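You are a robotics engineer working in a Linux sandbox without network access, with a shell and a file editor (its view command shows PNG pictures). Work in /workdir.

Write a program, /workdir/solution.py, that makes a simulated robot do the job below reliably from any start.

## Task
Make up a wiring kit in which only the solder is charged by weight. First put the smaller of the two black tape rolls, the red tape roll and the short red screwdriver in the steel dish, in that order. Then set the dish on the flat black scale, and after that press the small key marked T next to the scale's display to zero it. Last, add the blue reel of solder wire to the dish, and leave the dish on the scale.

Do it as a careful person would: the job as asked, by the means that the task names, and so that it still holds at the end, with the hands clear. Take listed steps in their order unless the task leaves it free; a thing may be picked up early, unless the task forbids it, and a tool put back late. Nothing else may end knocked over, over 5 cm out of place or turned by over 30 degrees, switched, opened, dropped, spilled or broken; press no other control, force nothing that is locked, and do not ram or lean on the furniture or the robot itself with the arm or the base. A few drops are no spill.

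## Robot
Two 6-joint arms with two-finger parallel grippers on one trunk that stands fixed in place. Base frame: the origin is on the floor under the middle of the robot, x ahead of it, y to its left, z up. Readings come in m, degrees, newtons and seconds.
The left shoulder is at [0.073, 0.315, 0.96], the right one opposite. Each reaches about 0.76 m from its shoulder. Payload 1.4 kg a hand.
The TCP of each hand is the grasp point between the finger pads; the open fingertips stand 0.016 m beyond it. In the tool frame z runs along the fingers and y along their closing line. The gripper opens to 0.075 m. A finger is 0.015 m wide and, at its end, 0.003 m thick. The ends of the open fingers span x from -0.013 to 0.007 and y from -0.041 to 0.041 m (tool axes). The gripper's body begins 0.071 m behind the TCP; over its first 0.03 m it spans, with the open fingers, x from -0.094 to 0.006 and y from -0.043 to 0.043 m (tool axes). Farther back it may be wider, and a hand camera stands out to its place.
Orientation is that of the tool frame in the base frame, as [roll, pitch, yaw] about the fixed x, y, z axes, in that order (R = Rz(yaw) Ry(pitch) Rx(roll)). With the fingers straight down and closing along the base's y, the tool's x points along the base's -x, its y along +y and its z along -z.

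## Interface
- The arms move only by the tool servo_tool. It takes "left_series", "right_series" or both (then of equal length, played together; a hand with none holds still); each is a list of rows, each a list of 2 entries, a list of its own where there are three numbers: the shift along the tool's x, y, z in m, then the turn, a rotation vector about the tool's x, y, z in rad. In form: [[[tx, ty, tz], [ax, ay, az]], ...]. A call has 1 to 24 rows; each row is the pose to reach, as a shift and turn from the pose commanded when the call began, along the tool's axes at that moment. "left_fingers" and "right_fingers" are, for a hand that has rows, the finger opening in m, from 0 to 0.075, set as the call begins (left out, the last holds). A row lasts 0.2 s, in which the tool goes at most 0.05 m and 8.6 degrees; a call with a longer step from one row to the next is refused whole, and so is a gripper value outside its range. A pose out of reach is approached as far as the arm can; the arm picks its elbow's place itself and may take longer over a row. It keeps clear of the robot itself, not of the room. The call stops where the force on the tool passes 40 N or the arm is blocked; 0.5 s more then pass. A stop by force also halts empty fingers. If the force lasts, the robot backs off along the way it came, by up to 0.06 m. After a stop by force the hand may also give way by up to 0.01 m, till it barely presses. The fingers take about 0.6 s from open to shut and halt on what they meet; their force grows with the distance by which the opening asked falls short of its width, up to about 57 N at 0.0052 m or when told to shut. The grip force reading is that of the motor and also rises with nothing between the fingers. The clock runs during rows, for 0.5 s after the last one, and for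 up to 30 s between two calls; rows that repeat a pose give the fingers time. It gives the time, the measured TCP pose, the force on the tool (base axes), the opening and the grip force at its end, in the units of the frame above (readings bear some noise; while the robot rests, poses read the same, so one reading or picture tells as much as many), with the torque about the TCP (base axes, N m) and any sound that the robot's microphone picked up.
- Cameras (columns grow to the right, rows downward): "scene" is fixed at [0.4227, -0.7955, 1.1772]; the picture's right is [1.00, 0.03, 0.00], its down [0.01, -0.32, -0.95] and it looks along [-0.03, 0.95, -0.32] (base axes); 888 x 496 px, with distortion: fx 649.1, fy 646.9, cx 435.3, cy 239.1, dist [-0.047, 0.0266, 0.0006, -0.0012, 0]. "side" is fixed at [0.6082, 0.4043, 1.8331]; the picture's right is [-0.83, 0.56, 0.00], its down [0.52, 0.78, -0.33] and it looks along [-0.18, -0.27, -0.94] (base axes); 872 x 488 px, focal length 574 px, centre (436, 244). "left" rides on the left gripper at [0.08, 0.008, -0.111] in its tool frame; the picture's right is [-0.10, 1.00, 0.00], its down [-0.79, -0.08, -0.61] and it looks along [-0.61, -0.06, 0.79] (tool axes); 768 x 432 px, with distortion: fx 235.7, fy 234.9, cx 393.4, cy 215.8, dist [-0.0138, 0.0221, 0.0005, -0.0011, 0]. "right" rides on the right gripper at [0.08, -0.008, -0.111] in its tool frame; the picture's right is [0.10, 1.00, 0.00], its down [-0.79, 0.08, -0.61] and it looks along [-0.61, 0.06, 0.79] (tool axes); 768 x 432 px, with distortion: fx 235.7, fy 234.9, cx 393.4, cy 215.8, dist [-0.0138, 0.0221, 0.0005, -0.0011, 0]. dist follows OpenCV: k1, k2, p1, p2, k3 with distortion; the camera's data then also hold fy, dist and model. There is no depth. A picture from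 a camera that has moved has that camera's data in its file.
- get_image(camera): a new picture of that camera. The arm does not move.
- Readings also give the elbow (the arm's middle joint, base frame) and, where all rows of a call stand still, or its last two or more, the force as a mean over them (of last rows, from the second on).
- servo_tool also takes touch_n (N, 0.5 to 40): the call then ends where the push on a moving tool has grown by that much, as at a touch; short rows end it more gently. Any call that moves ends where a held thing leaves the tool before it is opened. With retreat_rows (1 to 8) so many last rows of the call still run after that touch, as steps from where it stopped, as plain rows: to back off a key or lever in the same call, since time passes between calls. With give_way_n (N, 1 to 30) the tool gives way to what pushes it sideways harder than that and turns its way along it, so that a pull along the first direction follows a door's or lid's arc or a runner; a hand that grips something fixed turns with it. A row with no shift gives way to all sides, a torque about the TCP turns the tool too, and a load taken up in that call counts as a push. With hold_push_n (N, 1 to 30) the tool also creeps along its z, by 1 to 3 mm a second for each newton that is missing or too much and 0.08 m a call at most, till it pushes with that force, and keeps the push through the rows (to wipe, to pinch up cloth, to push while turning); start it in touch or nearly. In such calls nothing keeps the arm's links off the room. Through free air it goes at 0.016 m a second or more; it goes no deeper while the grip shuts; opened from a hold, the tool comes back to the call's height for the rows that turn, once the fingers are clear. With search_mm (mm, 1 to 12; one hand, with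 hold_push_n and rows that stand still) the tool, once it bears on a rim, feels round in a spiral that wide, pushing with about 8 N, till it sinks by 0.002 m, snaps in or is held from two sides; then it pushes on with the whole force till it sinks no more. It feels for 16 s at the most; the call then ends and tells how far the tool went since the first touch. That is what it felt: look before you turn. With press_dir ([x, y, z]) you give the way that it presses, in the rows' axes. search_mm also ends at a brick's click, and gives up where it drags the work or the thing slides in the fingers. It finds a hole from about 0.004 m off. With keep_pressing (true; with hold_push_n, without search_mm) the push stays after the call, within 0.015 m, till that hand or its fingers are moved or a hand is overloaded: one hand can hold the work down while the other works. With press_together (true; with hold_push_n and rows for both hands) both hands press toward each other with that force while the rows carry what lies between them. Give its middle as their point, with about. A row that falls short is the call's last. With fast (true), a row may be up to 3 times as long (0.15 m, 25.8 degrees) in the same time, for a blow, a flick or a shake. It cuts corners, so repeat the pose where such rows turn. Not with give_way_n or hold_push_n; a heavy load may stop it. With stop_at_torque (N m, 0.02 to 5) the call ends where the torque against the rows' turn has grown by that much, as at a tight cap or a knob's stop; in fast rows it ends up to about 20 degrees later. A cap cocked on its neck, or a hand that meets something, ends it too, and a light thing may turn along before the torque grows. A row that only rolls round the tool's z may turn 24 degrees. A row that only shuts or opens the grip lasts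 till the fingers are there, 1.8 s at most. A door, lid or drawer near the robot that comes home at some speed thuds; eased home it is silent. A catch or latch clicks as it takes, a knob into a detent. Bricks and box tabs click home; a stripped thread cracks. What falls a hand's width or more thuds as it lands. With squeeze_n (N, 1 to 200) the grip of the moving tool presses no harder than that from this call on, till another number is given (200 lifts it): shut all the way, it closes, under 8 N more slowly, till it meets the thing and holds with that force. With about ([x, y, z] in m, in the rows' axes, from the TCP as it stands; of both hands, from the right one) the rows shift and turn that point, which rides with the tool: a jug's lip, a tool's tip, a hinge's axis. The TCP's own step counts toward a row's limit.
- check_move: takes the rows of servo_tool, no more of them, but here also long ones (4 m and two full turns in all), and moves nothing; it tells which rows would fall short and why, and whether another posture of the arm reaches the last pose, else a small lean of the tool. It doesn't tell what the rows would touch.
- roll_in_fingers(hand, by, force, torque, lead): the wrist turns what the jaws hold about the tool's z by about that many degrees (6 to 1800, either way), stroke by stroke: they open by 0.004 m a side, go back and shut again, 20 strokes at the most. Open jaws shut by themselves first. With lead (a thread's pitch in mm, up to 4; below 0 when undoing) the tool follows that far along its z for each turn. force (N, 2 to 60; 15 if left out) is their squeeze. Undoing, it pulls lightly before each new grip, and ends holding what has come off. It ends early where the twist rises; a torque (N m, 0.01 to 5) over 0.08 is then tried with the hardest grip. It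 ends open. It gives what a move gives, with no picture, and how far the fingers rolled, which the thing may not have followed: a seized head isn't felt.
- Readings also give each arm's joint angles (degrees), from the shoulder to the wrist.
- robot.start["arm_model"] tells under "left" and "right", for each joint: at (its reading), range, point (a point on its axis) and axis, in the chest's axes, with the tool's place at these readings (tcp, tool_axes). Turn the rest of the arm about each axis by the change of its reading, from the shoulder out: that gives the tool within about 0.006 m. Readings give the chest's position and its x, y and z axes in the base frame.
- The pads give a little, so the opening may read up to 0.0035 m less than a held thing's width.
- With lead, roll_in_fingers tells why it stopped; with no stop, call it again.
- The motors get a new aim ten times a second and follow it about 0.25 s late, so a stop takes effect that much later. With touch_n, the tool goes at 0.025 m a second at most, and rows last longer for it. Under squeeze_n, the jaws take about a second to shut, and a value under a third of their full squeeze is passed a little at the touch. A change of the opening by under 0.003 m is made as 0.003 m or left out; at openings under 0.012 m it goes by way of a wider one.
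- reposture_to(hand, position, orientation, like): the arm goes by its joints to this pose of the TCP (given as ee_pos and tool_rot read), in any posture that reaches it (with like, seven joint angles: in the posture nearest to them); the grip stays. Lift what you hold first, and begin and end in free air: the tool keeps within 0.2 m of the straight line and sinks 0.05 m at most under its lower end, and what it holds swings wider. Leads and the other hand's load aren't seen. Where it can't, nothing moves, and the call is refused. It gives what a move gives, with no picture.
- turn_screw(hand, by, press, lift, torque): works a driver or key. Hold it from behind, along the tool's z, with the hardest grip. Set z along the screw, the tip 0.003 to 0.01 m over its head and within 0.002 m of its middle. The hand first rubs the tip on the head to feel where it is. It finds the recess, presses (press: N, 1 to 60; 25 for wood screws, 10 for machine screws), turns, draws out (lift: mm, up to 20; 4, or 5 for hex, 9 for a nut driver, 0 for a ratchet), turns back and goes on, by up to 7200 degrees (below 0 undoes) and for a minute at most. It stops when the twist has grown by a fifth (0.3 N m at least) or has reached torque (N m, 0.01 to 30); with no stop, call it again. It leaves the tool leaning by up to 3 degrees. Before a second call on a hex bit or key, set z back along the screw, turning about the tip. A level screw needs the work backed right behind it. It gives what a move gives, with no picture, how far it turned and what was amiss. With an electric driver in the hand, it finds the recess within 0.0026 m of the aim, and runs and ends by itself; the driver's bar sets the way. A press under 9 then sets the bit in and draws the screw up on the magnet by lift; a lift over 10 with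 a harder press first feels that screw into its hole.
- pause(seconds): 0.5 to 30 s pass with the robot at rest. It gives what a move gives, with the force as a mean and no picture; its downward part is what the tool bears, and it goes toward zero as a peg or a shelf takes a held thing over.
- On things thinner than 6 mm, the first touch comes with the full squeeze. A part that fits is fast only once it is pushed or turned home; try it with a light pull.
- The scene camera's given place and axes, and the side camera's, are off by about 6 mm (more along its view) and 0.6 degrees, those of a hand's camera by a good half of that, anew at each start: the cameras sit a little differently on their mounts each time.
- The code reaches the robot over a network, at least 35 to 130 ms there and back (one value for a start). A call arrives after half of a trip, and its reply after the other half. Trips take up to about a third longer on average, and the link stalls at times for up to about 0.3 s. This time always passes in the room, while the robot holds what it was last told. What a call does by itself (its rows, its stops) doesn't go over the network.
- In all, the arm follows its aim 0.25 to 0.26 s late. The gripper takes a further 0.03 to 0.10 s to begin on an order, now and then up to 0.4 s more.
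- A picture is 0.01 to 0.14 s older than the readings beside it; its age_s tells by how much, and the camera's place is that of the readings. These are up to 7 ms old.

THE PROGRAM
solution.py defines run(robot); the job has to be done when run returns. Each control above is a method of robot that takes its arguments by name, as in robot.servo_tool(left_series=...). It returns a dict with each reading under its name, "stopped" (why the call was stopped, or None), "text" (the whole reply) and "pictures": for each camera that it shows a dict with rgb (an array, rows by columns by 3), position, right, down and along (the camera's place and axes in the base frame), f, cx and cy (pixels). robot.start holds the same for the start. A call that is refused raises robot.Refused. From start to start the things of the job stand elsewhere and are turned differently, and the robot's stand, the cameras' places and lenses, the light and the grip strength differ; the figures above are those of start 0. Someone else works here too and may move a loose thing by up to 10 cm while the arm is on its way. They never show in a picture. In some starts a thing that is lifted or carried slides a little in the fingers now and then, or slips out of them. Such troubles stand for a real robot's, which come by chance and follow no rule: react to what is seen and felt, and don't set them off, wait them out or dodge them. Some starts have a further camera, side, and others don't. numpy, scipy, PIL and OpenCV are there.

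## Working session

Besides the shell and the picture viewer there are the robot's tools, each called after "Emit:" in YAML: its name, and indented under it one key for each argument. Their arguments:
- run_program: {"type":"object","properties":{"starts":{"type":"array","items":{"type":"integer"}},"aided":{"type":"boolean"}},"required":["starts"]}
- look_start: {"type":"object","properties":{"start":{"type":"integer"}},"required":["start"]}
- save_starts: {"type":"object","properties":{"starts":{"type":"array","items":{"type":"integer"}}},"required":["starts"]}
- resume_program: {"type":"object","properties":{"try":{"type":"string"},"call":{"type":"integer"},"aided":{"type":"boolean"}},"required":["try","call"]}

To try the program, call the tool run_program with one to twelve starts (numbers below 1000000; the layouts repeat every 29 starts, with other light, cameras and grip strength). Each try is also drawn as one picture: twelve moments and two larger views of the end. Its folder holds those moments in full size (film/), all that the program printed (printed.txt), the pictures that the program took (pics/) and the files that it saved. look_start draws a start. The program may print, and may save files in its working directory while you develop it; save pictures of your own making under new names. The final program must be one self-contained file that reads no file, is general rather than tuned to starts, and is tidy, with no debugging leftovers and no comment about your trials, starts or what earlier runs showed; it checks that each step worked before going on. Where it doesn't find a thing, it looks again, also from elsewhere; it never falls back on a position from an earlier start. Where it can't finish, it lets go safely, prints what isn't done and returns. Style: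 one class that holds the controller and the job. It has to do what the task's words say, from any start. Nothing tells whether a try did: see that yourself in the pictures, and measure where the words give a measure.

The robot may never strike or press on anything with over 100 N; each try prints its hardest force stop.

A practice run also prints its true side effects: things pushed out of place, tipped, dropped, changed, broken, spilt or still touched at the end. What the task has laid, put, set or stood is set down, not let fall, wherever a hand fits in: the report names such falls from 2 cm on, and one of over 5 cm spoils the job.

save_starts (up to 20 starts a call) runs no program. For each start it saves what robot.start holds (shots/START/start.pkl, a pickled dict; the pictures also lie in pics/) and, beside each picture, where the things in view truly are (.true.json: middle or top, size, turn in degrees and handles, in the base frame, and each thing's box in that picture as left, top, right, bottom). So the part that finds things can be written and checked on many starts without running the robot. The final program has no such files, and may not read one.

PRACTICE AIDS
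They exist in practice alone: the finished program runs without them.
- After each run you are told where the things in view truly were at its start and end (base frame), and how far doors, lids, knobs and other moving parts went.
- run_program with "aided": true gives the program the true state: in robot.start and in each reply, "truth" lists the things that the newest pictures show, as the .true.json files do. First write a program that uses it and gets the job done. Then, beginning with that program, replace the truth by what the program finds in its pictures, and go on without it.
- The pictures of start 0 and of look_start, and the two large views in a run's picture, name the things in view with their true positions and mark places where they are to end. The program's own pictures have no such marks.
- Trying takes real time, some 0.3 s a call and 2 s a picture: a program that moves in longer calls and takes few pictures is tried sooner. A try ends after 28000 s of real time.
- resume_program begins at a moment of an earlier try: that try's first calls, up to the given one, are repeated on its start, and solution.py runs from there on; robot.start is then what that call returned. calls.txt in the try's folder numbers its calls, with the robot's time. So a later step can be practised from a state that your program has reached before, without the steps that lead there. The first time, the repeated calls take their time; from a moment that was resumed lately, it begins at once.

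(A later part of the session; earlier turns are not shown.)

```bash
cd /workdir; cat src/h_job.py; cat build.py exp/e2.py tools/tracer.py
```

```text
    # --------------------------------------------------------------- finding

    def take_stock(self):
        """Survey the bench, find the things of the job and map the rest."""
        views = []
        for variant in range(3):
            views = sorted(views + self.survey(variant), key=lambda view: view.hand)
            self.calibrate(views)
            for view in views:
                add_channels(view, self.bench)
            found = {name: search(thing, views, region(*WORKSPACE, self.levels(name)[:2]), 0.003)
                     for name, thing in THINGS.items()}
            missing = [name for name, (_, score) in found.items() if score < 0.45]
            if not missing:
                break
        else:
            raise RuntimeError("nowhere to be seen: " + ", ".join(missing))
        self.poses = {name: pose for name, (pose, _) in found.items()}
        self.poses["dish"] = refine(THINGS["dish"].cues, self.poses["dish"], views, [0.001] * 3 + [0.02, 0.02, 0])[0]
        self.bench = np.median([pose[2, 3] - THINGS[name].height for name, pose in self.poses.items()])
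        self.outward = np.sign(self.poses["scale"][1, 3] - self.poses["dish"][1, 3])
        self.clutter = find_clutter(views, self.bench)
        for name, pose in self.poses.items():
            distance = KDTree(transform(pose, THINGS[name].solid)[:, :2]).query(self.clutter[:, :2])[0]
            self.clutter = self.clutter[(distance > 0.007) | (self.clutter[:, 2] > pose[2, 3] + 0.04)]

    def levels(self, name):
        """Heights at which a thing's origin may be: on the bench, or on one or two flat things."""
        return self.bench + THINGS[name].height + np.array([0, 0.016, 0.033])

    def note_pose(self, name, pose):
        """Remember where a thing is; what lies in the dish goes with it."""
        motion = pose @ np.linalg.inv(self.poses[name])
        for each in [name] + (self.contents() if name == "dish" else []):
            self.poses[each] = motion @ self.poses[each]

    def confirm(self, name, view):
        """Whether this view shows the thing where it is thought to be; small shifts are taken over."""
        cues = SCALE_OUTLINE if name == "scale" and self.held else THINGS[name].cues
        pose, score = refine(cues, self.poses[name], [view], [0.002, 0.002, 0, 0, 0, 0])
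        needed = 0.36 if name == "screwdriver" else 0.5         # the hand sees the screwdriver end on
        if score < needed or norm(pose[:3, 3] - self.poses[name][:3, 3]) > 0.006:
            return False
        self.note_pose(name, blend(self.poses[name], pose, 0.7))
        return True

    def find(self, hand, name):
        """Look for a thing around its last known place from several sides, ever wider. Returns the views."""
        thing, before = THINGS[name], self.poses[name]
        views, middle, levels = [], before[:3, 3], self.levels(name)
        levels = np.r_[before[2, 3], levels[np.abs(levels - before[2, 3]) > 0.006]]
        for count in range(5):
            self.travel(hand, self.viewpoint(hand, middle, thing.radius, views))
            views.append(self.look(hand))
            reach = 0.13 + 0.04 * count
            pose, score = search(thing, views, region(before[:2, 3] - reach, before[:2, 3] + reach, levels))
            if score > 0.55:
                if count:
                    self.note_pose(name, pose if thing.turns > 1 else make_pose(before[:3, :3], pose[:3, 3]))
                    return views
                middle = pose[:3, 3]
        raise RuntimeError(f"the {name} is not to be seen")

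    def inspect_dish(self, hand, expected):
        """Find the dish and its contents anew; expected things that do not show in it are looked for around it."""
        views = self.find(hand, "dish")
        dish, unseen = self.poses["dish"], []
        for name in self.contents():
            thing = THINGS[name]
            places = region([-DISH_FLOOR] * 2, [DISH_FLOOR] * 2, thing.height - DISH_DEPTH + np.array([0, 0.014]))
            places = places[norm(places[:, :2], axis=1) < DISH_FLOOR - thing.radius + 0.004]
            pose, score = search(thing, views, transform(dish, places))
            if score > 0.5:
                self.poses[name] = pose
            elif name in expected:
                unseen.append(name)
        for name in unseen:
            self.find(hand, name)

    # -------------------------------------------------------------- handling

    def approach(self, name, plan):
        """Hover over the planned goal at a thing, make sure the thing is still there, and plan anew if it is not."""
        trusted = False
        for _ in range(TRIES):
            hand, goal, opening = plan()
            before = self.poses[name]
            for other in SIDES:
                if other != hand:
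                    self.withdraw(other)
            self.travel(hand, shifted(goal, HOVER * UP))
            if not self.held:
                self.fingers(hand, opening)
            self.settle(hand, shifted(goal, HOVER * UP), 0.003)
            if self.confirm(name, self.look(hand)) or trusted:
                return hand, self.poses[name] @ np.linalg.inv(before) @ goal, opening
            self.find(hand, name)
            trusted = norm(self.poses[name][:3, 3] - before[:3, 3]) < 0.006
        raise RuntimeError(f"the {name} does not stay in its place")

    def withdraw(self, hand):
        parked = tool_pose(PARKED[hand][:3], *PARKED[hand][3:])
        if norm(self.tool(hand)[:3, 3] - parked[:3, 3]) > 0.05:
            self.travel(hand, parked)

    def lower(self, hand, goal):
        """Come down on the goal in short steps. Returns how far above it the tool was held up."""
        for height in (0.028, 0.012):
            self.settle(hand, shifted(goal, height * UP), 0.002)
        return -self.settle(hand, goal)[2]

    def rise(self, hand):
        """Take up the weight of what the hand holds, then go straight up."""
        way = shifted(self.tool(hand), np.outer([0, HOVER + 0.005], UP))
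        self.servo(hand, self.command_for(hand, way), 0.04)

    def pick(self, name, plan):
        """Take a thing and lift it, unless it is in the hand already."""
        if self.held:
            if self.held.name == name:
                return
            self.put_back()
        hand, goal, opening = self.approach(name, plan)
        if self.lower(hand, goal) > 0.007:
            raise RuntimeError(f"the fingers meet something on the way to the {name}")
        width = 0.005 if name == "dish" else 2 * THINGS[name].radius
        for gap in (width + 0.003, width - 0.001, 0):
            self.fingers(hand, gap)
        if not max(width - 0.008, 0.0015) < self.gap(hand) < width + 0.004:
            self.fingers(hand, opening)
            raise RuntimeError(f"the fingers missed the {name}")
        grip = np.linalg.inv(self.tool(hand)) @ self.poses[name]
        grip[1, 3] *= name == "dish"
        self.held = Record(name=name, hand=hand, pose=grip, weight=THINGS[name].weight)
        self.rise(hand)
        self.check_grip()

    def check_grip(self):
        if self.gap(self.held.hand) < 0.0015:
            raise RuntimeError(f"the {self.held.name} has slipped out")

    def set_down(self, hand, goal, opening):
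        """Lower the held thing till it rests, let it take its own weight and leave it."""
        self.check_grip()
        if self.lower(hand, shifted(goal, -0.002 * UP)) > 0.03:
            raise RuntimeError(f"the {self.held.name} meets something on its way down")
        self.note_pose(self.held.name, goal @ self.held.pose)
        self.held = None
        self.servo(hand, [self.command_for(hand, self.tool(hand))], 0.03)
        self.fingers(hand, opening)
        self.rise(hand)
        self.fingers(hand, OPEN)

    def recover(self):
        """After a mishap: get the hand clear, and find again what it has lost."""
        hand, lost = self.active, None
        if self.held and self.gap(hand) < 0.0015:
            lost = self.held.name
            below = (self.tool(hand) @ self.held.pose)[:3, 3] - self.poses[lost][:3, 3]
            self.note_pose(lost, shifted(self.poses[lost], below * [1, 1, 0]))
            self.held = None
        if not self.held and self.gap(hand) > 0.0015:
            self.fingers(hand, self.gap(hand) + 0.01)
        if self.tool(hand)[2, 3] < self.bench + 0.1:
            self.rise(hand)
        if lost:
            self.fingers(hand, OPEN)
            if lost == "dish":
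                self.inspect_dish(hand, KIT)
            else:
                self.find(hand, lost)

    # --------------------------------------------------------------- the job

    def put_in_dish(self, name):
        self.pick(name, lambda: self.plan_grasp(name))
        hand, goal, opening = self.approach("dish", lambda: self.plan_release(self.seats_in_dish(name)))
        self.set_down(hand, goal, opening)
        self.inspect_dish(hand, [name])
        if name not in self.contents():
            raise RuntimeError(f"the {name} did not stay in the dish")

    def move_dish(self):
        self.zeroed = False
        self.pick("dish", self.plan_pinch)
        hand, goal, _ = self.approach("scale", lambda: self.plan_release(self.seats_on_scale(), "scale"))
        self.set_down(hand, goal, 0.024)
        self.inspect_dish(hand, KIT)
        if not self.dish_on_scale():
            raise RuntimeError("the dish does not stand on the scale")

    def zero_scale(self):
        hand, goal, _ = self.approach("scale", self.plan_press)
        self.lower(hand, shifted(goal, 0.004 * UP))
        self.settle(hand, shifted(goal, -0.008 * UP))
        self.rise(hand)
        self.fingers(hand, OPEN)
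        views = self.find(hand, "scale")
        self.zeroed = shows_zero(self.poses["scale"], views)
        if not self.zeroed:
            raise RuntimeError("the display does not show zero")

    def undone(self):
        """The steps that are still to do, in their order."""
        inside = self.contents() if self.poses else []
        steps = {f"put the {name} in the dish": partial(self.put_in_dish, name) for name in KIT if name not in inside}
        if not (self.poses and self.dish_on_scale()):
            steps["set the dish on the scale"] = self.move_dish
        if not self.zeroed:
            steps["zero the scale"] = self.zero_scale
        if "reel" not in inside:
            steps["add the solder reel to the dish"] = partial(self.put_in_dish, "reel")
        return steps

    def attempt(self, action):
        """Whether an action ran through; if not, say why."""
        try:
            action()
        except (RuntimeError, self.robot.Refused) as mishap:
            print("Mishap:", mishap)
            return False
        return True

    def put_back(self):
        """Set the held thing down where it was taken."""
        hand, goal, opening = self.plan_release(self.poses[self.held.name])
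        self.travel(hand, shifted(goal, HOVER * UP))
        self.set_down(hand, goal, opening)

    def work(self):
        if self.attempt(self.take_stock):
            mishaps = 0
            while self.undone() and mishaps < MISHAPS:
                if not self.attempt(next(iter(self.undone().values()))):
                    mishaps += 1
                    self.attempt(self.recover)
            if self.held:
                self.attempt(self.put_back)
            for hand in SIDES:
                self.attempt(partial(self.withdraw, hand))
        print("Not done: " + "; ".join(self.undone()) if self.undone() else "The wiring kit is made up.")


def run(robot):
    WiringKit(robot).work()
"""build.py [experiment.py]: solution.py = parts (+ recorder and experiment)"""
import sys, glob
src=''.join(open(f).read() for f in sorted(glob.glob('/workdir/src/*.py')))
open('/workdir/core.py','w').write(src)
if len(sys.argv)>1:
    if sys.argv[1]=='-': sys.exit()
    src+='\n\nimport sys; sys.path.insert(0,"/workdir/tools")\nfrom hook import Recorder\n'+open(sys.argv[1]).read()
open('/workdir/solution.py','w').write(src)
from tracer import traced
def run(robot):
    traced(globals(),robot,Recorder,lambda k:k.work())
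# development only: logs the steps of the job
import numpy as np, pickle, time, sys, traceback
def install(K,R,G):
    """wrap methods of class K with logging to recorder R; G: globals of the solution"""
    looks=[]; depth=[0]
    def fp(p):
        z=p[:3,2]; h=G['bearing'](p[:3,1])-90
        return f'({p[0,3]:.4f},{p[1,3]:.4f},{p[2,3]:.4f} h{G["wrapped"](h):.0f} lean{np.degrees(np.arcsin(np.clip(z@G["direction"](h),-1,1))):.0f} tilt{-np.degrees(np.arcsin(np.clip(z@G["direction"](h+90),-1,1))):.0f})'
    def f(a):
        if isinstance(a,np.ndarray):
            if a.shape==(4,4): return fp(a) if a[2,2]<0 else f'[{a[0,3]:.4f},{a[1,3]:.4f},{a[2,3]:.4f} y{G["bearing"](a[:3,0]):.0f} t{np.degrees(a[0,2]):.0f},{np.degrees(a[1,2]):.0f}]'
            return str((a*1000).round(1)) if a.size<=6 else f'<{a.shape}>'
        if isinstance(a,(tuple,)): return ' '.join(f(x) for x in a)
        if isinstance(a,list): return f'<{len(a)}>'
        if isinstance(a,(float,np.floating)): return f'{a:.4f}'
        if isinstance(a,(str,bool,int,np.bool_)): return str(a)
        return ''
    def wrap(name,extra=None,before=False):
        if not hasattr(K,name): return
        g=getattr(K,name)
        def w(s,*a,**k):
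            if before: R.note(' '*depth[0]+'>'+name,f(a))
            depth[0]+=1; n=len(R.log)
            try: r=g(s,*a,**k)
            except RuntimeError as e:
                R.note(' '*depth[0]+name,'RAISED',e); raise
            finally: depth[0]-=1
            if not before or extra: R.note(' '*depth[0]+name,f(a),'->',f(r),extra(s,a,r,len(R.log)-n) if extra else '')
            return r
        setattr(K,name,w)
    def lag(s,a,r,n):
        h=a[0]; return f'n={n} lag={f(G["difference"](s.arms[h].command,s.reading(h))[:3])} F={s.reply[h+"_contact_force"]}'
    def look(s,a,r,n):
        d={k:v for k,v in vars(r).items() if k not in('rgb','channels','clear')}
        d.update(call=len(R.log)-1,gap=s.gap(a[0]),load=s.load(a[0]),held=s.held,poses=dict(s.poses),truth=dict(R.truth),errors=s.arms[a[0]].errors,tool=s.tool(a[0]),bench=s.bench,index=sum(1 for x in R.log if x[0]=='get_image'))
        if s.held: d['held']=G['Record'](**vars(s.held))
        looks.append(d); return f'#{len(looks)-1} s{r.support} q3={np.degrees(r.angles[2]):.0f} res={(s.arms[a[0]].residual*[1e3,1e3,1e3,57,57,57]).round(1)}'
    def stock(s,a,r,n):
        for n,p in s.poses.items(): R.note('  ',n,f(p))
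        pickle.dump(dict(poses=s.poses,clutter=s.clutter,bench=s.bench,landmarks=s.landmarks,errors={h:s.arms[h].errors for h in s.arms},outward=s.outward),open('stock.pkl','wb'))
        return f'bench {s.bench:.4f}'
    for n in 'put_in_dish move_dish zero_scale pick set_down approach recover put_back inspect_dish'.split(): wrap(n,before=True)
    for n in 'plan_grasp plan_pinch plan_release plan_press lower confirm'.split(): wrap(n)
    wrap('travel',lambda s,a,r,n:f'n={n} off={f(G["difference"](s.tool(a[0]),a[1])[:3])}')
    wrap('settle',lag); wrap('look',look); wrap('take_stock',stock); wrap('fingers',lambda s,a,r,n:f'gap {s.gap(a[0])} {s.reply[a[0]+"_gripper_force"]}')
    wrap('find',lambda s,a,r,n:f(s.poses[a[1]]),True); wrap('measure_grip',lambda s,a,r,n:f(s.tool(s.held.hand)@s.held.pose) if s.held else 'lost')
    names={id(t.cues):n for n,t in G['THINGS'].items()}
    inside=[0]
    def wrapf(name):
        g=G[name]
        def w(*a):
            inside[0]+=1; r=g(*a); inside[0]-=1
            if not inside[0]:
                cues=a[0].cues if name=='search' else a[0]
                R.note(' '*depth[0]+name,names.get(id(cues),'?'),f(r[0]),f'{r[1]:.2f}',(f'shift {f(r[0][:3,3]-a[1][:3,3])}' if name=='refine' else f'views {len(a[1])}'))
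            return r
        G[name]=w
    wrapf('search'); wrapf('refine'); G['print']=lambda *a:(print(*a),R.note('PRINT',*a))
    return looks
def traced(G,robot,Recorder,body):
    R=Recorder(robot); K=G['WiringKit']; looks=install(K,R,G)
    try: body(K(R))
    except Exception: R.note(traceback.format_exc()); print(traceback.format_exc()[-300:])
    finally: R.save(); pickle.dump(looks,open('looks.pkl','wb'))
```

```bash
cd /workdir; cat tools/lg.sh tools/lk.py tools/calls.py tools/mv.py tools/hook.py; cat tools/dev.py
```

```text
#!/bin/bash
# lg.sh run from to [grep -v pattern]
sed 's/^\[\([0-9]*\) [0-9]*s\]/\1/' /workdir/runs/$1/log.txt | awk -v a=${2:-0} -v b=${3:-9999} '$1>=a && $1<=b' | grep -v "${4:-XXXX}" | sed 's/ \+/ /g; s/0\.\([0-9]\{3\}\)[0-9]/.\1/g' | cut -c1-170
import sys; sys.path[:0]=['/workdir/tools']
from dev import *
# lk.py run cols scale i j k ...
W=looks(sys.argv[1],[int(a) for a in sys.argv[4:]]); mont([drawn(v) for v in W],int(sys.argv[2]),'/workdir/view/a.png',float(sys.argv[3]),[f'#{v.n} call {v.call}' for v in W])
import sys; sys.path[:0]=['/workdir/tools']
from dev import *
# calls.py run hand from to [thing]
L=pickle.load(open(f'/workdir/runs/{sys.argv[1]}/log.pkl','rb')); h=sys.argv[2]
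for i in range(int(sys.argv[3]),int(sys.argv[4])+1):
    n,k,r=L[i]
    if n!='servo_tool' or h+'_series' not in k: continue
    rows=np.array(k[h+'_series']); Rm=Rotation.from_euler('xyz',r[h+'_tool_rot'],degrees=True).as_matrix()
    t=[f"{t['centre']} t{t.get('tilt')}" for t in r.get('truth') or [] if len(sys.argv)>5 and sys.argv[5] in t['name']]
    print(i,len(rows),'d',Rm@rows[-1,0]*1e3,np.degrees(Rm@rows[-1,1]),'at',np.array(r[h+'_ee_pos'])*1e3,np.degrees(Rm[:2,2]),'q',np.delete(r[h+'_joint angles'],2)[1:5],'Fz',r[h+'_contact_force'][2],'g',r[h+'_finger_gap'],*t,r['stopped'] or '','OOR' if 'out of reach' in r['text'] else '')
import sys,pickle,numpy as np
# mv.py run [min mm] [name filter]: calls at which things moved
L=pickle.load(open(f'/workdir/runs/{sys.argv[1]}/log.pkl','rb')); last={}; th=float(sys.argv[2]) if len(sys.argv)>2 else 4
for i,(n,k,r) in enumerate(L):
    for t in r.get('truth') or []:
        nm=t['name']
        if nm=='insulating tape': nm='black' if max(t['size'][:2])<0.05 else 'red'
        if 'string' in nm or 'pliers handle' in nm or 'button' in nm: continue
        if len(sys.argv)>3:
            if not any(w in nm for w in sys.argv[3].split(',')): continue
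        elif nm in('black','red','short screwdriver','solder reel','steel parts dish'): continue
        c=np.array(t['centre'])*1e3
        if nm in last and np.linalg.norm(c-last[nm][1])>th: print(f'{last[nm][2]}->{i}',nm,(c-last[nm][1]).round(),c.round(),'tilt',t.get('tilt')); last[nm]=[i,c,i]
        last.setdefault(nm,[i,c,i])[2]=i
# development only: records every call of the robot
import pickle, time, numpy as np
class Recorder:
    def __init__(s,robot):
        s._r=robot; s.Refused=robot.Refused; s.start=robot.start; s.log=[('start',{},robot.start)]; s.truth={}
        s._see(robot.start); s.out=open('log.txt','w'); s.t0=time.time()
    def _see(s,r):
        for t in r.get('truth') or []:
            n=t['name']
            if n=='insulating tape': n='black tape' if t['size'][0]<0.05 else 'red tape'
            s.truth[n]=dict(t,call=len(s.log)-1)
    def note(s,*a): print(f'[{len(s.log)-1} {time.time()-s.t0:.0f}s]',*a,file=s.out,flush=True)
    def __getattr__(s,name):
        f=getattr(s._r,name)
        def g(**k):
            r=f(**k); s.log.append((name,k,r)); s._see(r); return r
        return g
    def save(s):
        L=[]
        for n,k,r in s.log:
            r=dict(r); r['pictures']={c:{a:b for a,b in p.items() if a!='rgb'} for c,p in (r.get('pictures') or {}).items()}; L.append((n,k,r))
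        pickle.dump(L,open('log.pkl','wb'))
def load(run):
    import cv2
    L=pickle.load(open(run+'/log.pkl','rb'))
    import glob
    F={c:sorted(glob.glob(f'{run}/pics/*_{c}.png'),key=lambda f:int(f.split('/')[-1].split('_')[0])) for c in ('left','right','side','scene')}
    for i,(n,k,r) in enumerate(L):
        for c,p in r['pictures'].items():
            if F[c]: p['rgb']=cv2.imread(F[c].pop(0))[...,::-1].copy()
    return L
class Replay:
    class Refused(Exception): pass
    class End(BaseException): pass
    def __init__(s,run,stop=None):
        s.L=load(run); s.start=s.L[0][2]; s.i=0; s.stop=stop or len(s.L)-1; s.truth={}; s.log=[0]; s._see(s.start)
    _see=Recorder._see
    def note(s,*a): print(f'[{s.i}]',*a)
    def __getattr__(s,name):
        if name.startswith('_'): raise AttributeError(name)
        def g(**k):
            if s.i>=s.stop: raise Replay.End
            s.i+=1; s.log.append(0); n,_,r=s.L[s.i]; assert n==name,(s.i,n,name); s._see(r); return r
        return g
import sys, time, pickle, glob, os; sys.path[:0]=['/workdir','/workdir/tools']
import core; from core import *
from hook import *; from mont import mont
np.set_printoptions(linewidth=200,suppress=True,precision=1)
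def surveyed(run):
    R=Replay(run); k=WiringKit(R); return R,k,k.survey(0)
class Dry:
    """kinematic stand-in: checks row limits and reach"""
    class Refused(Exception): pass
    def __init__(s,start):
        s.start=start; s.r=dict(start); s.k=WiringKit(s); s.cmd={h:s.k.reading(h) for h in SIDES}; s.path=[]
    def servo_tool(s,**k):
        s.r=dict(s.r,stopped=None,text='')
        for h in SIDES:
            if h+'_series' not in k: continue
            rows=np.array(k[h+'_series']); assert 1<=len(rows)<=24
            P=s.cmd[h]@make_pose(Rotation.from_rotvec(rows[:,1]).as_matrix(),rows[:,0]); A=np.concatenate([[s.cmd[h]],P]); d=difference(A[1:],A[:-1])
            assert norm(d[:,:3],axis=1).max()<0.05 and np.degrees(norm(d[:,3:],axis=1).max())<8.6,(norm(d[:,:3],axis=1).max(),np.degrees(norm(d[:,3:],axis=1).max()))
            q,m=inverse(s.k.arms[h],P)
            if m.min()<0: print('OUT OF REACH',h,m.min(),P[m.argmin(),:3,3])
            s.cmd[h]=P[-1]; s.path+=[(h,p) for p in P]
            s.r[h+'_ee_pos']=P[-1,:3,3]; s.r[h+'_tool_rot']=Rotation.from_matrix(P[-1,:3,:3]).as_euler('xyz',degrees=True); s.r[h+'_joint angles']=np.insert(np.degrees(q[-1]),2,0)
        return s.r
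def calibrated(run,fresh=False):
    f=run+'/cal.pkl'; R=Replay(run); k=WiringKit(R); V=k.survey(0)
    if os.path.exists(f) and not fresh:
        poses,errs,k.landmarks=pickle.load(open(f,'rb'))
        for h in errs: k.arms[h].errors=errs[h]
        for v,p in zip(V,poses): v.pose=p; v.clear=clear_part(v,nudged(v.mount,errs[v.hand][12:]),gripper_parts(OPEN))
    else:
        k.calibrate(V); pickle.dump(([v.pose for v in V],{h:a.errors for h,a in k.arms.items()},k.landmarks),open(f,'wb'))
    return R,k,V
def later(R,k):
    """remaining looks of a run"""
    out=[]
    while R.i<R.stop:
        n,kw,r=R.L[R.i+1]
        if n=='get_image':
            v=k.look(kw['camera']); v.call=R.i; v.truth=dict(R.truth); out.append(v)
        else: k.reply=getattr(R,n)()
    return out
def bgr(v): return v.rgb[...,::-1].copy()
def up(im): return np.ascontiguousarray(np.swapaxes(im,0,1)[::-1,::-1])
TN={'black tape':'black tape','red tape':'red tape','screwdriver':'short screwdriver','reel':'solder reel','dish':'steel parts dish','scale':'kitchen scale'}
def trueplace(name,tr):
    t=tr[TN[name]]; c=np.array(t['centre']); y=t.get('yaw',0)
    if name=='scale': return np.r_[c+[0,0,0.009]-0.0857*direction(y+90.),y]
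    if name=='screwdriver': return np.r_[c-0.028*direction(y+107.)+[0,0,0.0035],y+107]
    if name=='reel': return np.r_[c+[0,0,0.005]-0.0045*direction(float(y)),0]
    return np.r_[c+[0,0,t['size'][2]/2],0]

def pl(pose): return np.r_[pose[:3,3],bearing(pose[:3,0])]
def perr(pose,tp):
    e=(pl(pose)-tp)*[1e3,1e3,1e3,1]; e[3]=wrapped(e[3]); return e
def looks(run,which=None):
    """the looks of a traced run, with pictures"""
    run=run if '/' in run else '/workdir/runs/'+run
    Ls=pickle.load(open(run+'/looks.pkl','rb')); F=sorted([f for f in glob.glob(run+'/pics/*.png') if not os.path.basename(f).startswith('000')],key=lambda f:int(os.path.basename(f).split('_')[0]))
    off=len(F)-Ls[-1]['index']; out=[]
    for i in (range(len(Ls)) if which is None else which):
        v=Record(**Ls[i]); v.rgb=cv2.imread(F[v.index-1])[...,::-1].copy(); v.n=i
        v.clear=clear_part(v,nudged(v.mount,v.errors[12:]),gripper_parts(v.gap)+v.load); add_channels(v,v.bench); out.append(v)
    return out
def drawn(v,mask=True,things=True):
    im=bgr(v)
    if mask: cv2.drawContours(im,cv2.findContours(np.uint8(v.clear<0.5),cv2.RETR_LIST,cv2.CHAIN_APPROX_NONE)[0],-1,(255,255,0),1)
    for n,p in (v.poses.items() if things else []):
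        if v.held and v.held.name==n: p=v.tool@v.held.pose
        th=THINGS[n]; pts={'scale':np.r_[box_edge(.03,.012,0,0),[KEY],SCALE_MIDDLE+box_edge(*SCALE_HALF,0,0)],'screwdriver':np.r_[handle_side(1,0),handle_side(-1,0)]}.get(n,ring(th.radius,24))
        for q in project(v,transform(p,pts)): cv2.circle(im,np.int32(q.round()),1,(255,0,255),-1)
    return im
def joint_log(run,hand):
    """call, rows, commanded joints (per row), read joints"""
    L=pickle.load(open(f'/workdir/runs/{run}/log.pkl','rb')); k=WiringKit(Record(start=L[0][2])); arm=k.arms[hand]; cmd=arm.command; out=[]
    for i,(n,kw,r) in enumerate(L):
        if n not in('servo_tool','pause'): continue
        k.reply=r
        if n=='pause': P=cmd[None]
        elif hand+'_series' not in kw: continue
        else:
            rows=np.array(kw[hand+'_series']); P=cmd@make_pose(Rotation.from_rotvec(rows[:,1]).as_matrix(),rows[:,0])
        rd=k.reading(hand); cmd=rd if r['stopped'] or 'out of reach' in r['text'] else P[-1]
        q=np.degrees(inverse(arm,np.r_[P,[rd]])[0]); out.append(Record(call=i,c=q[:-1],q=q[-1],raw=np.degrees(k.angles(hand)),t=r['time_s'],reading=rd,command=cmd,reply=r))
    return out,arm
```

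```bash
cd /workdir; grep -n "" runs/014_start3/log.txt | grep -n -E "move_dish|plan_pinch|lower|PRINT" | head -30
```

```text
28:28:[55 295s]   lower left (0.4835,0.2166,0.7954 h-60 lean8 tilt-0) -> -0.0009 
43:43:[69 327s]   lower left (0.3990,0.2203,0.7932 h-20 lean8 tilt0) -> 0.0013 
69:69:[86 363s]   lower left (0.4918,0.2042,0.7790 h-60 lean16 tilt0) -> -0.0002 
84:84:[97 385s]   lower left (0.3666,0.2675,0.7936 h-90 lean16 tilt-0) -> 0.0013 
111:111:[120 419s]   lower left (0.6424,0.2058,0.7779 h15 lean30 tilt5) -> 0.0041 
126:126:[133 448s]   lower left (0.3659,0.2602,0.8061 h-48 lean31 tilt5) -> 0.0070 
141:141:[142 470s] >move_dish 
144:144:[142 471s]    plan_pinch  -> right (0.3098,0.1939,0.7947 h120 lean11 tilt21) 0.0240 
155:155:[154 497s]   lower right (0.3103,0.1934,0.7947 h120 lean11 tilt21) -> 0.0274 
157:157:[154 497s]  move_dish RAISED the fingers meet something on the way to the dish
158:158:[154 497s] PRINT Mishap: the fingers meet something on the way to the dish
161:161:[156 505s] >move_dish 
164:164:[156 506s]    plan_pinch  -> right (0.3103,0.1934,0.7947 h120 lean11 tilt21) 0.0240 
174:174:[164 518s]   lower right (0.3108,0.1947,0.7947 h120 lean11 tilt21) -> 0.0215 
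176:176:[164 518s]  move_dish RAISED the fingers meet something on the way to the dish
177:177:[164 518s] PRINT Mishap: the fingers meet something on the way to the dish
180:180:[166 522s] >move_dish 
183:183:[166 523s]    plan_pinch  -> right (0.3108,0.1947,0.7947 h120 lean11 tilt21) 0.0240 
193:193:[173 534s]   lower right (0.3124,0.1947,0.7947 h120 lean11 tilt21) -> 0.0287 
195:195:[173 534s]  move_dish RAISED the fingers meet something on the way to the dish
196:196:[173 534s] PRINT Mishap: the fingers meet something on the way to the dish
199:199:[175 540s] >move_dish 
202:202:[175 541s]    plan_pinch  -> right (0.3124,0.1947,0.7947 h120 lean11 tilt21) 0.0240 
212:212:[186 557s]   lower right (0.3130,0.1945,0.7947 h120 lean11 tilt21) -> 0.0286 
214:214:[186 557s]  move_dish RAISED the fingers meet something on the way to the dish
215:215:[186 557s] PRINT Mishap: the fingers meet something on the way to the dish
218:218:[188 563s] >move_dish 
221:221:[188 564s]    plan_pinch  -> right (0.3130,0.1945,0.7947 h120 lean11 tilt21) 0.0240 
231:231:[195 576s]   lower right (0.3131,0.1946,0.7947 h120 lean11 tilt21) -> 0.0262 
233:233:[195 576s]  move_dish RAISED the fingers meet something on the way to the dish
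```

```bash
cd /workdir; grep -n "zero_scale" runs/014_start1/log.txt; n=$(grep -m1 ">zero_scale" runs/014_start1/log.txt | sed 's/^\[\([0-9]*\).*/\1/'); bash tools/lg.sh 014_start1 $n $((n+55)) 'travel\|fingers\|>'
```

```text
184:[190 575s] >zero_scale 
210:[225 629s]  zero_scale RAISED the display does not show zero
214:[226 630s] >zero_scale 
190 search dish [.450,-.187,.817 y0 t0,0] 0.75 views 2
190 search black tape [.472,-.215,.808 y0 t0,0] 0.74 views 2
190 search red tape [.464,-.159,.806 y0 t0,0] 0.66 views 2
190 search screwdriver [.467,-.175,.818 y-82 t0,0] 0.76 views 2
197 refine scale [.557,-.171,.774 y98 t0,0] 0.91 shift [0.9 0.3 0. ]
222 search scale [.560,-.172,.774 y111 t0,0] 0.72 views 1
225 search scale [.560,-.172,.774 y111 t0,0] 0.71 views 2
225 refine scale [.560,-.172,.774 y111 t0,0] 0.72 shift [ 0.3 -0.5 0. ]
225 refine scale [.560,-.171,.774 y105 t0,0] 0.50 shift [-0.5 0.5 0. ]
225 zero_scale RAISED the display does not show zero
225 PRINT Mishap: the display does not show zero
231 refine scale [.558,-.172,.774 y111 t0,0] 0.54 shift [-1.9 -0.6 0. ]
```

```bash
cd /workdir; bash tools/lg.sh 014_start1 190 260 '>' | tail -n +5; python3 tools/mv.py 014_start1 2 scale,dish
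```

```text
197 refine scale [.557,-.171,.774 y98 t0,0] 0.91 shift [0.9 0.3 0. ]
222 search scale [.560,-.172,.774 y111 t0,0] 0.72 views 1
225 search scale [.560,-.172,.774 y111 t0,0] 0.71 views 2
225 refine scale [.560,-.172,.774 y111 t0,0] 0.72 shift [ 0.3 -0.5 0. ]
225 refine scale [.560,-.171,.774 y105 t0,0] 0.50 shift [-0.5 0.5 0. ]
225 zero_scale RAISED the display does not show zero
225 PRINT Mishap: the display does not show zero
231 refine scale [.558,-.172,.774 y111 t0,0] 0.54 shift [-1.9 -0.6 0. ]
252 search scale [.558,-.171,.774 y106 t0,0] 0.72 views 1
255 search scale [.558,-.172,.774 y106 t0,0] 0.70 views 2
255 refine scale [.560,-.171,.774 y109 t0,0] 0.73 shift [2.3 0.3 0. ]
255 refine scale [.558,-.171,.774 y100 t0,0] 0.82 shift [0.5 0.1 0. ]
258 refine reel [.425,.011,.784 y0 t0,0] 0.68 shift [-0.4 0.3 0. ]
163->164 steel parts dish [-1.  2.  0.] [423. 329. 783.] tilt 2
165->166 steel parts dish [-5.  0. 43.] [418. 329. 826.] tilt 1
166->167 steel parts dish [   5. -119.   87.] [423. 210. 913.] tilt 1
167->168 steel parts dish [  19. -275.    3.] [442. -65. 916.] tilt 2
168->169 steel parts dish [   8. -123.  -67.] [ 450. -188.  849.] tilt 2
169->170 steel parts dish [  0.   1. -11.] [ 450. -187.  838.] tilt 2
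171->172 steel parts dish [  2.  -3. -15.] [ 452. -190.  823.] tilt 2
172->173 steel parts dish [-2.  3. -7.] [ 450. -187.  816.] tilt 2
174->175 steel parts dish [ 1. -2.  3.] [ 451. -189.  819.] tilt 2
175->176 steel parts dish [ 2. -3. -2.] [ 453. -192.  817.] tilt 2
176->177 steel parts dish [ -3.   3. -14.] [ 450. -189.  803.] tilt 2
178->179 steel parts dish [ 2. -2. -2.] [ 452. -191.  801.] tilt 2
182->183 steel parts dish [ 1.  0. -2.] [ 453. -191.  799.] tilt 0
```

```bash
cd /workdir; grep -E "look " runs/014_start1/log.txt | tail -14 | cut -c1-120; grep -E "^\[(19[0-9]|2[0-3][0-9]) " runs/014_start1/log.txt | grep -E "settle|lower|plan_press" | cut -c1-190
```

```text
[158 490s]    look left ->  #12 s1 q3=142 res=[ 0.4 -0.3  0.3 -0.  -0.  -0. ]
[171 532s]   look left ->  #13 s16 q3=66 res=[-1.8  1.2 -0.9  0.1  0.1 -0.1]
[187 561s]    look left ->  #14 s34 q3=60 res=[-2.9 -1.3 -0.6  0.   0.1 -0.2]
[190 571s]    look left ->  #15 s2 q3=43 res=[-1.   0.2 -0.8 -0.   0.1  0. ]
[197 594s]   look right ->  #16 s5 q3=53 res=[-1.1  1.7  0.7  0.1 -0.1  0.3]
[222 619s]   look right ->  #17 s19 q3=68 res=[-2.   1.8  0.6  0.1 -0.   0.2]
[225 627s]   look right ->  #18 s12 q3=63 res=[-1.8  3.3  2.   0.2 -0.1  0.2]
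[231 641s]   look right ->  #19 s14 q3=49 res=[-0.3  0.1  1.3  0.  -0.1 -0. ]
[252 664s]   look right ->  #20 s21 q3=66 res=[-2.   1.5  0.6  0.  -0.   0.2]
[255 672s]   look right ->  #21 s25 q3=47 res=[-1.3  1.9  2.5  0.2 -0.1  0.2]
[258 682s]    look right ->  #22 s10 q3=60 res=[-0.3 -0.3  0.4 -0.  -0.  -0.1]
[268 698s]   look right ->  #23 s5 q3=98 res=[-2.3 -0.   0.9  0.1  0.1 -0.1]
[283 724s]    look right ->  #24 s2 q3=73 res=[-0.2 -0.8  0.8 -0.1 -0.   0. ]
[285 730s]    look right ->  #25 s11 q3=65 res=[ 0.1  1.6  0.9  0.3 -0.2  0.1]
[190 575s]   plan_press  -> right (0.5467,-0.1168,0.7935 h105 lean0 tilt8) 0 
[196 592s]   settle right (0.5467,-0.1168,0.8385 h105 lean0 tilt8) 0.0030 -> [ 0.  -1.9 -1.3] n=1 lag=[-0.1 -3.6 -4.2] F=[-4.2, -2.4, -0.1]
[204 600s]   settle right (0.5474,-0.1166,0.8255 h105 lean0 tilt8) 0.0020 -> [0.7 0.5 2. ] n=7 lag=[ 1.3 -0.8  6.9] F=[4.0, 0.2, -0.5]
[211 604s]   settle right (0.5474,-0.1166,0.8095 h105 lean0 tilt8) 0.0020 -> [1.4 0.4 4.1] n=7 lag=[ 1.4 -0.7  6.3] F=[5.9, 2.6, -1.3]
[215 607s]   settle right (0.5474,-0.1166,0.7975 h105 lean0 tilt8) -> [ 0.2 -0.3 -0.1] n=4 lag=[-0.5 -1.  -4.6] F=[-0.3, -0.1, -0.5]
[215 607s]  lower right (0.5474,-0.1166,0.7975 h105 lean0 tilt8) -> 0.0001 
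[218 610s]  settle right (0.5474,-0.1166,0.7855 h105 lean0 tilt8) -> [-1.1 -0.3 -5. ] n=3 lag=[ -3.9  -1.6 -20.9] F=[3.3, 1.6, 6.3]
[226 630s]   plan_press  -> right (0.5390,-0.1196,0.7935 h90 lean0 tilt8) 0 
[230 638s]   settle right (0.5390,-0.1196,0.8385 h90 lean0 tilt8) 0.0030 -> [ 0.1 -0.  -0.8] n=1 lag=[-0.1  1.2 -4.6] F=[-5.8, -3.4, 0.1]
[236 645s]   settle right (0.5376,-0.1200,0.8255 h90 lean0 tilt8) 0.0020 -> [ 0.7 -0.2  0.4] n=5 lag=[2.2 1.8 4.9] F=[-5.9, -3.5, -0.7]
[238 646s]   settle right (0.5376,-0.1200,0.8095 h90 lean0 tilt8) 0.0020 -> [-0.1 -0.7 -1.4] n=2 lag=[-1.  -0.8 -6.9] F=[2.2, 0.5, 1.2]
```

```bash
cd /workdir; python3 tools/lk.py 014_start1 2 0.9 17 18 20 21; python3 tools/calls.py 014_start1 right 197 218 | cut -c1-170
```

```text
198 2 d [  1.8  -3.2 -14.9] [-0.2  0.3 -0.4] at [ 550.3 -120.3  834. ] [10.  -0.2] q [57.4 54.  59.7 94.6] Fz 1.8 g 0.0  
199 1 d [-0.3  0.  -2.5] [-0.2  0.2  0. ] at [ 549.6 -120.9  829.2] [ 9.5 -0.5] q [58.  53.9 59.7 94.6] Fz 1.7 g 0.0  
200 1 d [0.4 0.6 2.4] [ 0.  -0.3  0. ] at [ 550.6 -121.5  829.3] [ 9.7 -0.5] q [58.  54.  59.5 94.8] Fz 0.9 g 0.0  
201 1 d [-0.6  1.2  2.3] [ 0.1 -0.1  0.1] at [ 549.1 -120.2  828.9] [ 9.5 -0.5] q [58.  53.9 59.8 94.7] Fz -0.5 g 0.0  
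202 1 d [ 0.9 -0.1  2.7] [ 0.1 -0.3 -0.1] at [ 550.2 -121.   829.5] [ 9.7 -0.5] q [57.9 54.  59.6 94.7] Fz 0.9 g 0.0  
203 1 d [-0.2  0.7  2.1] [ 0.1 -0.1  0. ] at [ 549.5 -119.9  829.4] [ 9.6 -0.5] q [57.9 53.9 59.6 94.7] Fz -0.4 g 0.0  
204 1 d [ 0.6 -0.4  2.2] [ 0.1 -0.2 -0.1] at [ 549.3 -120.8  829.6] [ 9.5 -0.5] q [57.9 53.9 59.8 94.7] Fz -0.5 g 0.0  
205 2 d [  0.8   0.6 -14. ] [ 0.1 -0.2 -0.1] at [ 551.2 -119.8  822.2] [10.2 -0.2] q [57.9 55.8 57.1 94.7] Fz 1.1 g 0.0  
206 1 d [-1.2 -0.4 -6.6] [-0.2  0.5 -0. ] at [ 550.1 -121.2  819.6] [10.1 -0.3] q [57.9 56.4 56.8 94.7] Fz 0.9 g 0.0  
207 1 d [-0.1  1.  -4. ] [-0.1  0.3  0. ] at [ 550.5 -119.4  818.9] [10.2 -0.2] q [58.  56.4 56.5 94.7] Fz 1.2 g 0.0  
208 1 d [-0.5 -0.8 -3.3] [-0.2  0.5 -0.1] at [ 549.6 -119.9  813. ] [ 9.4 -0.6] q [59.2 55.2 57.3 94.7] Fz -0.5 g 0.0  
209 1 d [ 0.5 -0.3  2.7] [ 0.2 -0.4  0.1] at [ 550.1 -119.9  812.6] [ 9.6 -0.4] q [59.2 55.5 56.9 94.7] Fz 0.4 g 0.0  
210 1 d [ 0.  -0.3  3.1] [ 0.  -0.2  0.1] at [ 550.1 -120.9  812.1] [ 9.5 -0.6] q [59.2 55.6 57.  94.7] Fz -1.2 g 0.0  
211 1 d [0.  0.7 3.6] [ 0.1 -0.3  0.2] at [ 548.7 -120.6  811.6] [ 9.4 -0.6] q [58.9 56.2 56.7 94.7] Fz -1.3 g 0.0  
212 2 d [ 1.4  0.4 -7.9] [ 0.1 -0.4 -0.1] at [ 550.9 -120.1  811.1] [ 9.9 -0.3] q [59.  56.2 56.1 94.7] Fz 0.4 g 0.0  
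213 1 d [-0.8 -0.1 -7.4] [-0.1  0.1 -0.1] at [ 550.7 -120.7  805.3] [10.  -0.3] q [59.  57.5 54.6 94.7] Fz 1.4 g 0.0  
214 1 d [-0.6  0.5 -1.6] [-0.1  0.2 -0.1] at [ 550.8 -119.8  805.4] [10.2 -0.3] q [59.  57.5 54.4 94.7] Fz 0.9 g 0.0  
215 1 d [-0.7 -0.4 -1.7] [-0.1  0.4 -0.2] at [ 549.9 -119.9  803.8] [ 9.9 -0.4] q [59.3 57.3 54.6 94.7] Fz -0.5 g 0.0  
216 2 d [  0.4  -0.2 -12.1] [-0.   0.1  0.1] at [ 551.4 -120.   798. ] [10.1 -0.4] q [59.9 57.5 53.7 94.7] Fz 3.4 g 0.0  
217 1 d [-1.1 -0.1 -6.3] [-0.1  0.3  0.2] at [ 551.2 -120.   796.6] [10.1 -0.5] q [59.9 57.8 53.3 94.9] Fz 4.8 g 0.0  
218 1 d [-0.9 -0.1 -4.9] [0.  0.3 0.2] at [ 551.3 -119.9  796.8] [10.1 -0.4] q [59.9 57.8 53.3 94.9] Fz 6.3 g 0.0  
```

View /workdir/view/a.png

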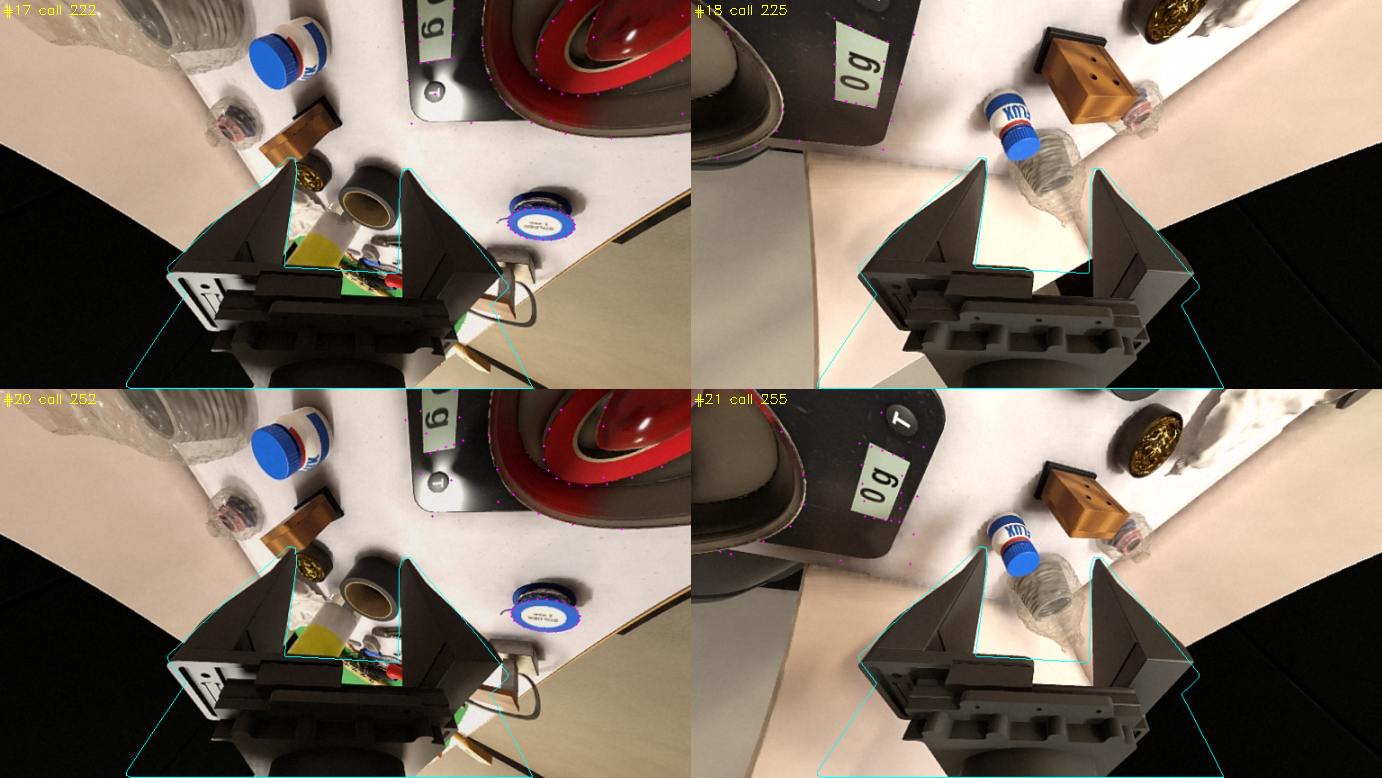

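```bash
cd /workdir; grep -E "look |>put_in|>move|>zero|search (reel|screw|red|black)|plan_release|  lower" runs/014_start19/log.txt | tail -42 | cut -c1-130 | sed 's/ res=.*//; s/ \+/ /g'; python3 tools/mv.py 014_start19 5 short | tail -12
```

```text
[108 392s] look left -> #7 s19 q3=104
[108 393s] search black tape [0.4467,0.3247,0.7892 y0 t0,0] 0.94 views 2
[108 393s] search red tape [0.4053,0.3666,0.7885 y0 t0,0] 0.79 views 2
[108 393s] >put_in_dish screwdriver
[114 403s] look left -> #8 s7 q3=41
[126 412s] lower left (0.6837,0.3161,0.7747 h14 lean36 tilt5) -> 0.0049 
[130 417s] plan_release <(6, 4, 4)> -> left (0.4060,0.3674,0.8077 h-32 lean37 tilt5) 0.0365 
[134 427s] look left -> #9 s0 q3=121
[140 436s] lower left (0.4059,0.3654,0.8057 h-32 lean37 tilt5) -> 0.0080 
[146 450s] look left -> #10 s11 q3=121
[148 456s] look left -> #11 s13 q3=104
[148 457s] search black tape [0.4471,0.3242,0.7892 y0 t0,0] 0.76 views 2
[148 457s] search red tape [0.4057,0.3664,0.7885 y0 t0,0] 0.54 views 2
[148 458s] search screwdriver [0.4163,0.3571,0.7995 y-33 t0,0] 0.82 views 2
[148 458s] >move_dish 
[152 470s] look left -> #12 s3 q3=142
[156 473s] lower left (0.3415,0.3344,0.7948 h89 lean2 tilt19) -> -0.0015 
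[160 498s] plan_release <(6, 36, 4, 4)> scale -> left (0.4362,-0.1122,0.8099 h59 lean2 tilt19) 0.0178 
[167 524s] look left -> #13 s11 q3=61
[173 536s] lower left (0.4333,-0.1133,0.8079 h59 lean2 tilt19) -> 0.0049 
[179 546s] look left -> #14 s15 q3=72
[182 554s] look left -> #15 s0 q3=43
[182 555s] search black tape [0.5307,-0.1598,0.8076 y0 t0,0] 0.88 views 2
[182 556s] search red tape [0.5103,-0.1069,0.8067 y0 t0,0] 0.81 views 2
[182 556s] search screwdriver [0.4712,-0.1692,0.8015 y-14 t0,0] 0.68 views 2
[182 556s] >zero_scale 
[189 575s] look right -> #16 s1 q3=91
[193 578s] lower right (0.5289,-0.2565,0.7968 h75 lean8 tilt16) -> -0.0003 
[201 590s] look right -> #17 s8 q3=101
[203 596s] look right -> #18 s9 q3=73
[203 597s] >put_in_dish reel
[207 605s] look right -> #19 s12 q3=56
[213 609s] lower right (0.4169,0.0422,0.7752 h-60 lean8 tilt-0) -> 0.0007 
[217 614s] plan_release <(36, 4, 4)> -> right (0.4582,-0.1305,0.8104 h-10 lean8 tilt-1) 0.0620 
[220 623s] look right -> #20 s25 q3=76
[228 634s] lower right (0.4578,-0.1315,0.8084 h-10 lean8 tilt-1) -> 0.0140 
[234 646s] look right -> #21 s4 q3=62
[236 652s] look right -> #22 s2 q3=73
[236 653s] search black tape [0.5321,-0.1592,0.8078 y0 t0,0] 0.75 views 2
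[236 653s] search red tape [0.5097,-0.1092,0.8067 y0 t0,0] 0.54 views 2
[236 654s] search screwdriver [0.5198,-0.0944,0.8189 y-167 t0,0] 0.63 views 2
[236 654s] search reel [0.4633,-0.1335,0.8175 y0 t0,0] 0.71 views 2
156->157 short screwdriver [-10. -17.   0.] [444. 320. 803.] tilt 84
157->158 short screwdriver [ -7. -26. -12.] [437. 294. 791.] tilt 99
159->160 short screwdriver [-3.  1. 33.] [434. 295. 824.] tilt 91
160->161 short screwdriver [   7. -103.   89.] [441. 192. 913.] tilt 91
161->162 short screwdriver [  35. -259.    3.] [476. -67. 916.] tilt 92
162->163 short screwdriver [  17. -124.  -66.] [ 493. -191.  850.] tilt 92
163->164 short screwdriver [ -2.   1. -17.] [ 491. -190.  833.] tilt 91
165->166 short screwdriver [ 3. -2.  6.] [ 494. -192.  839.] tilt 92
167->168 short screwdriver [ -1.   1. -11.] [ 493. -191.  828.] tilt 92
169->170 short screwdriver [  1.   0. -13.] [ 494. -191.  815.] tilt 92
170->171 short screwdriver [ 0.  1. -7.] [ 494. -190.  808.] tilt 93
229->230 short screwdriver [ 5. -2. -1.] [ 499. -192.  807.] tilt 95
```

```bash
cd /workdir; python3 tools/lk.py 014_start19 3 0.62 9 10 11 14 20 21
```

```text
(no output)
```

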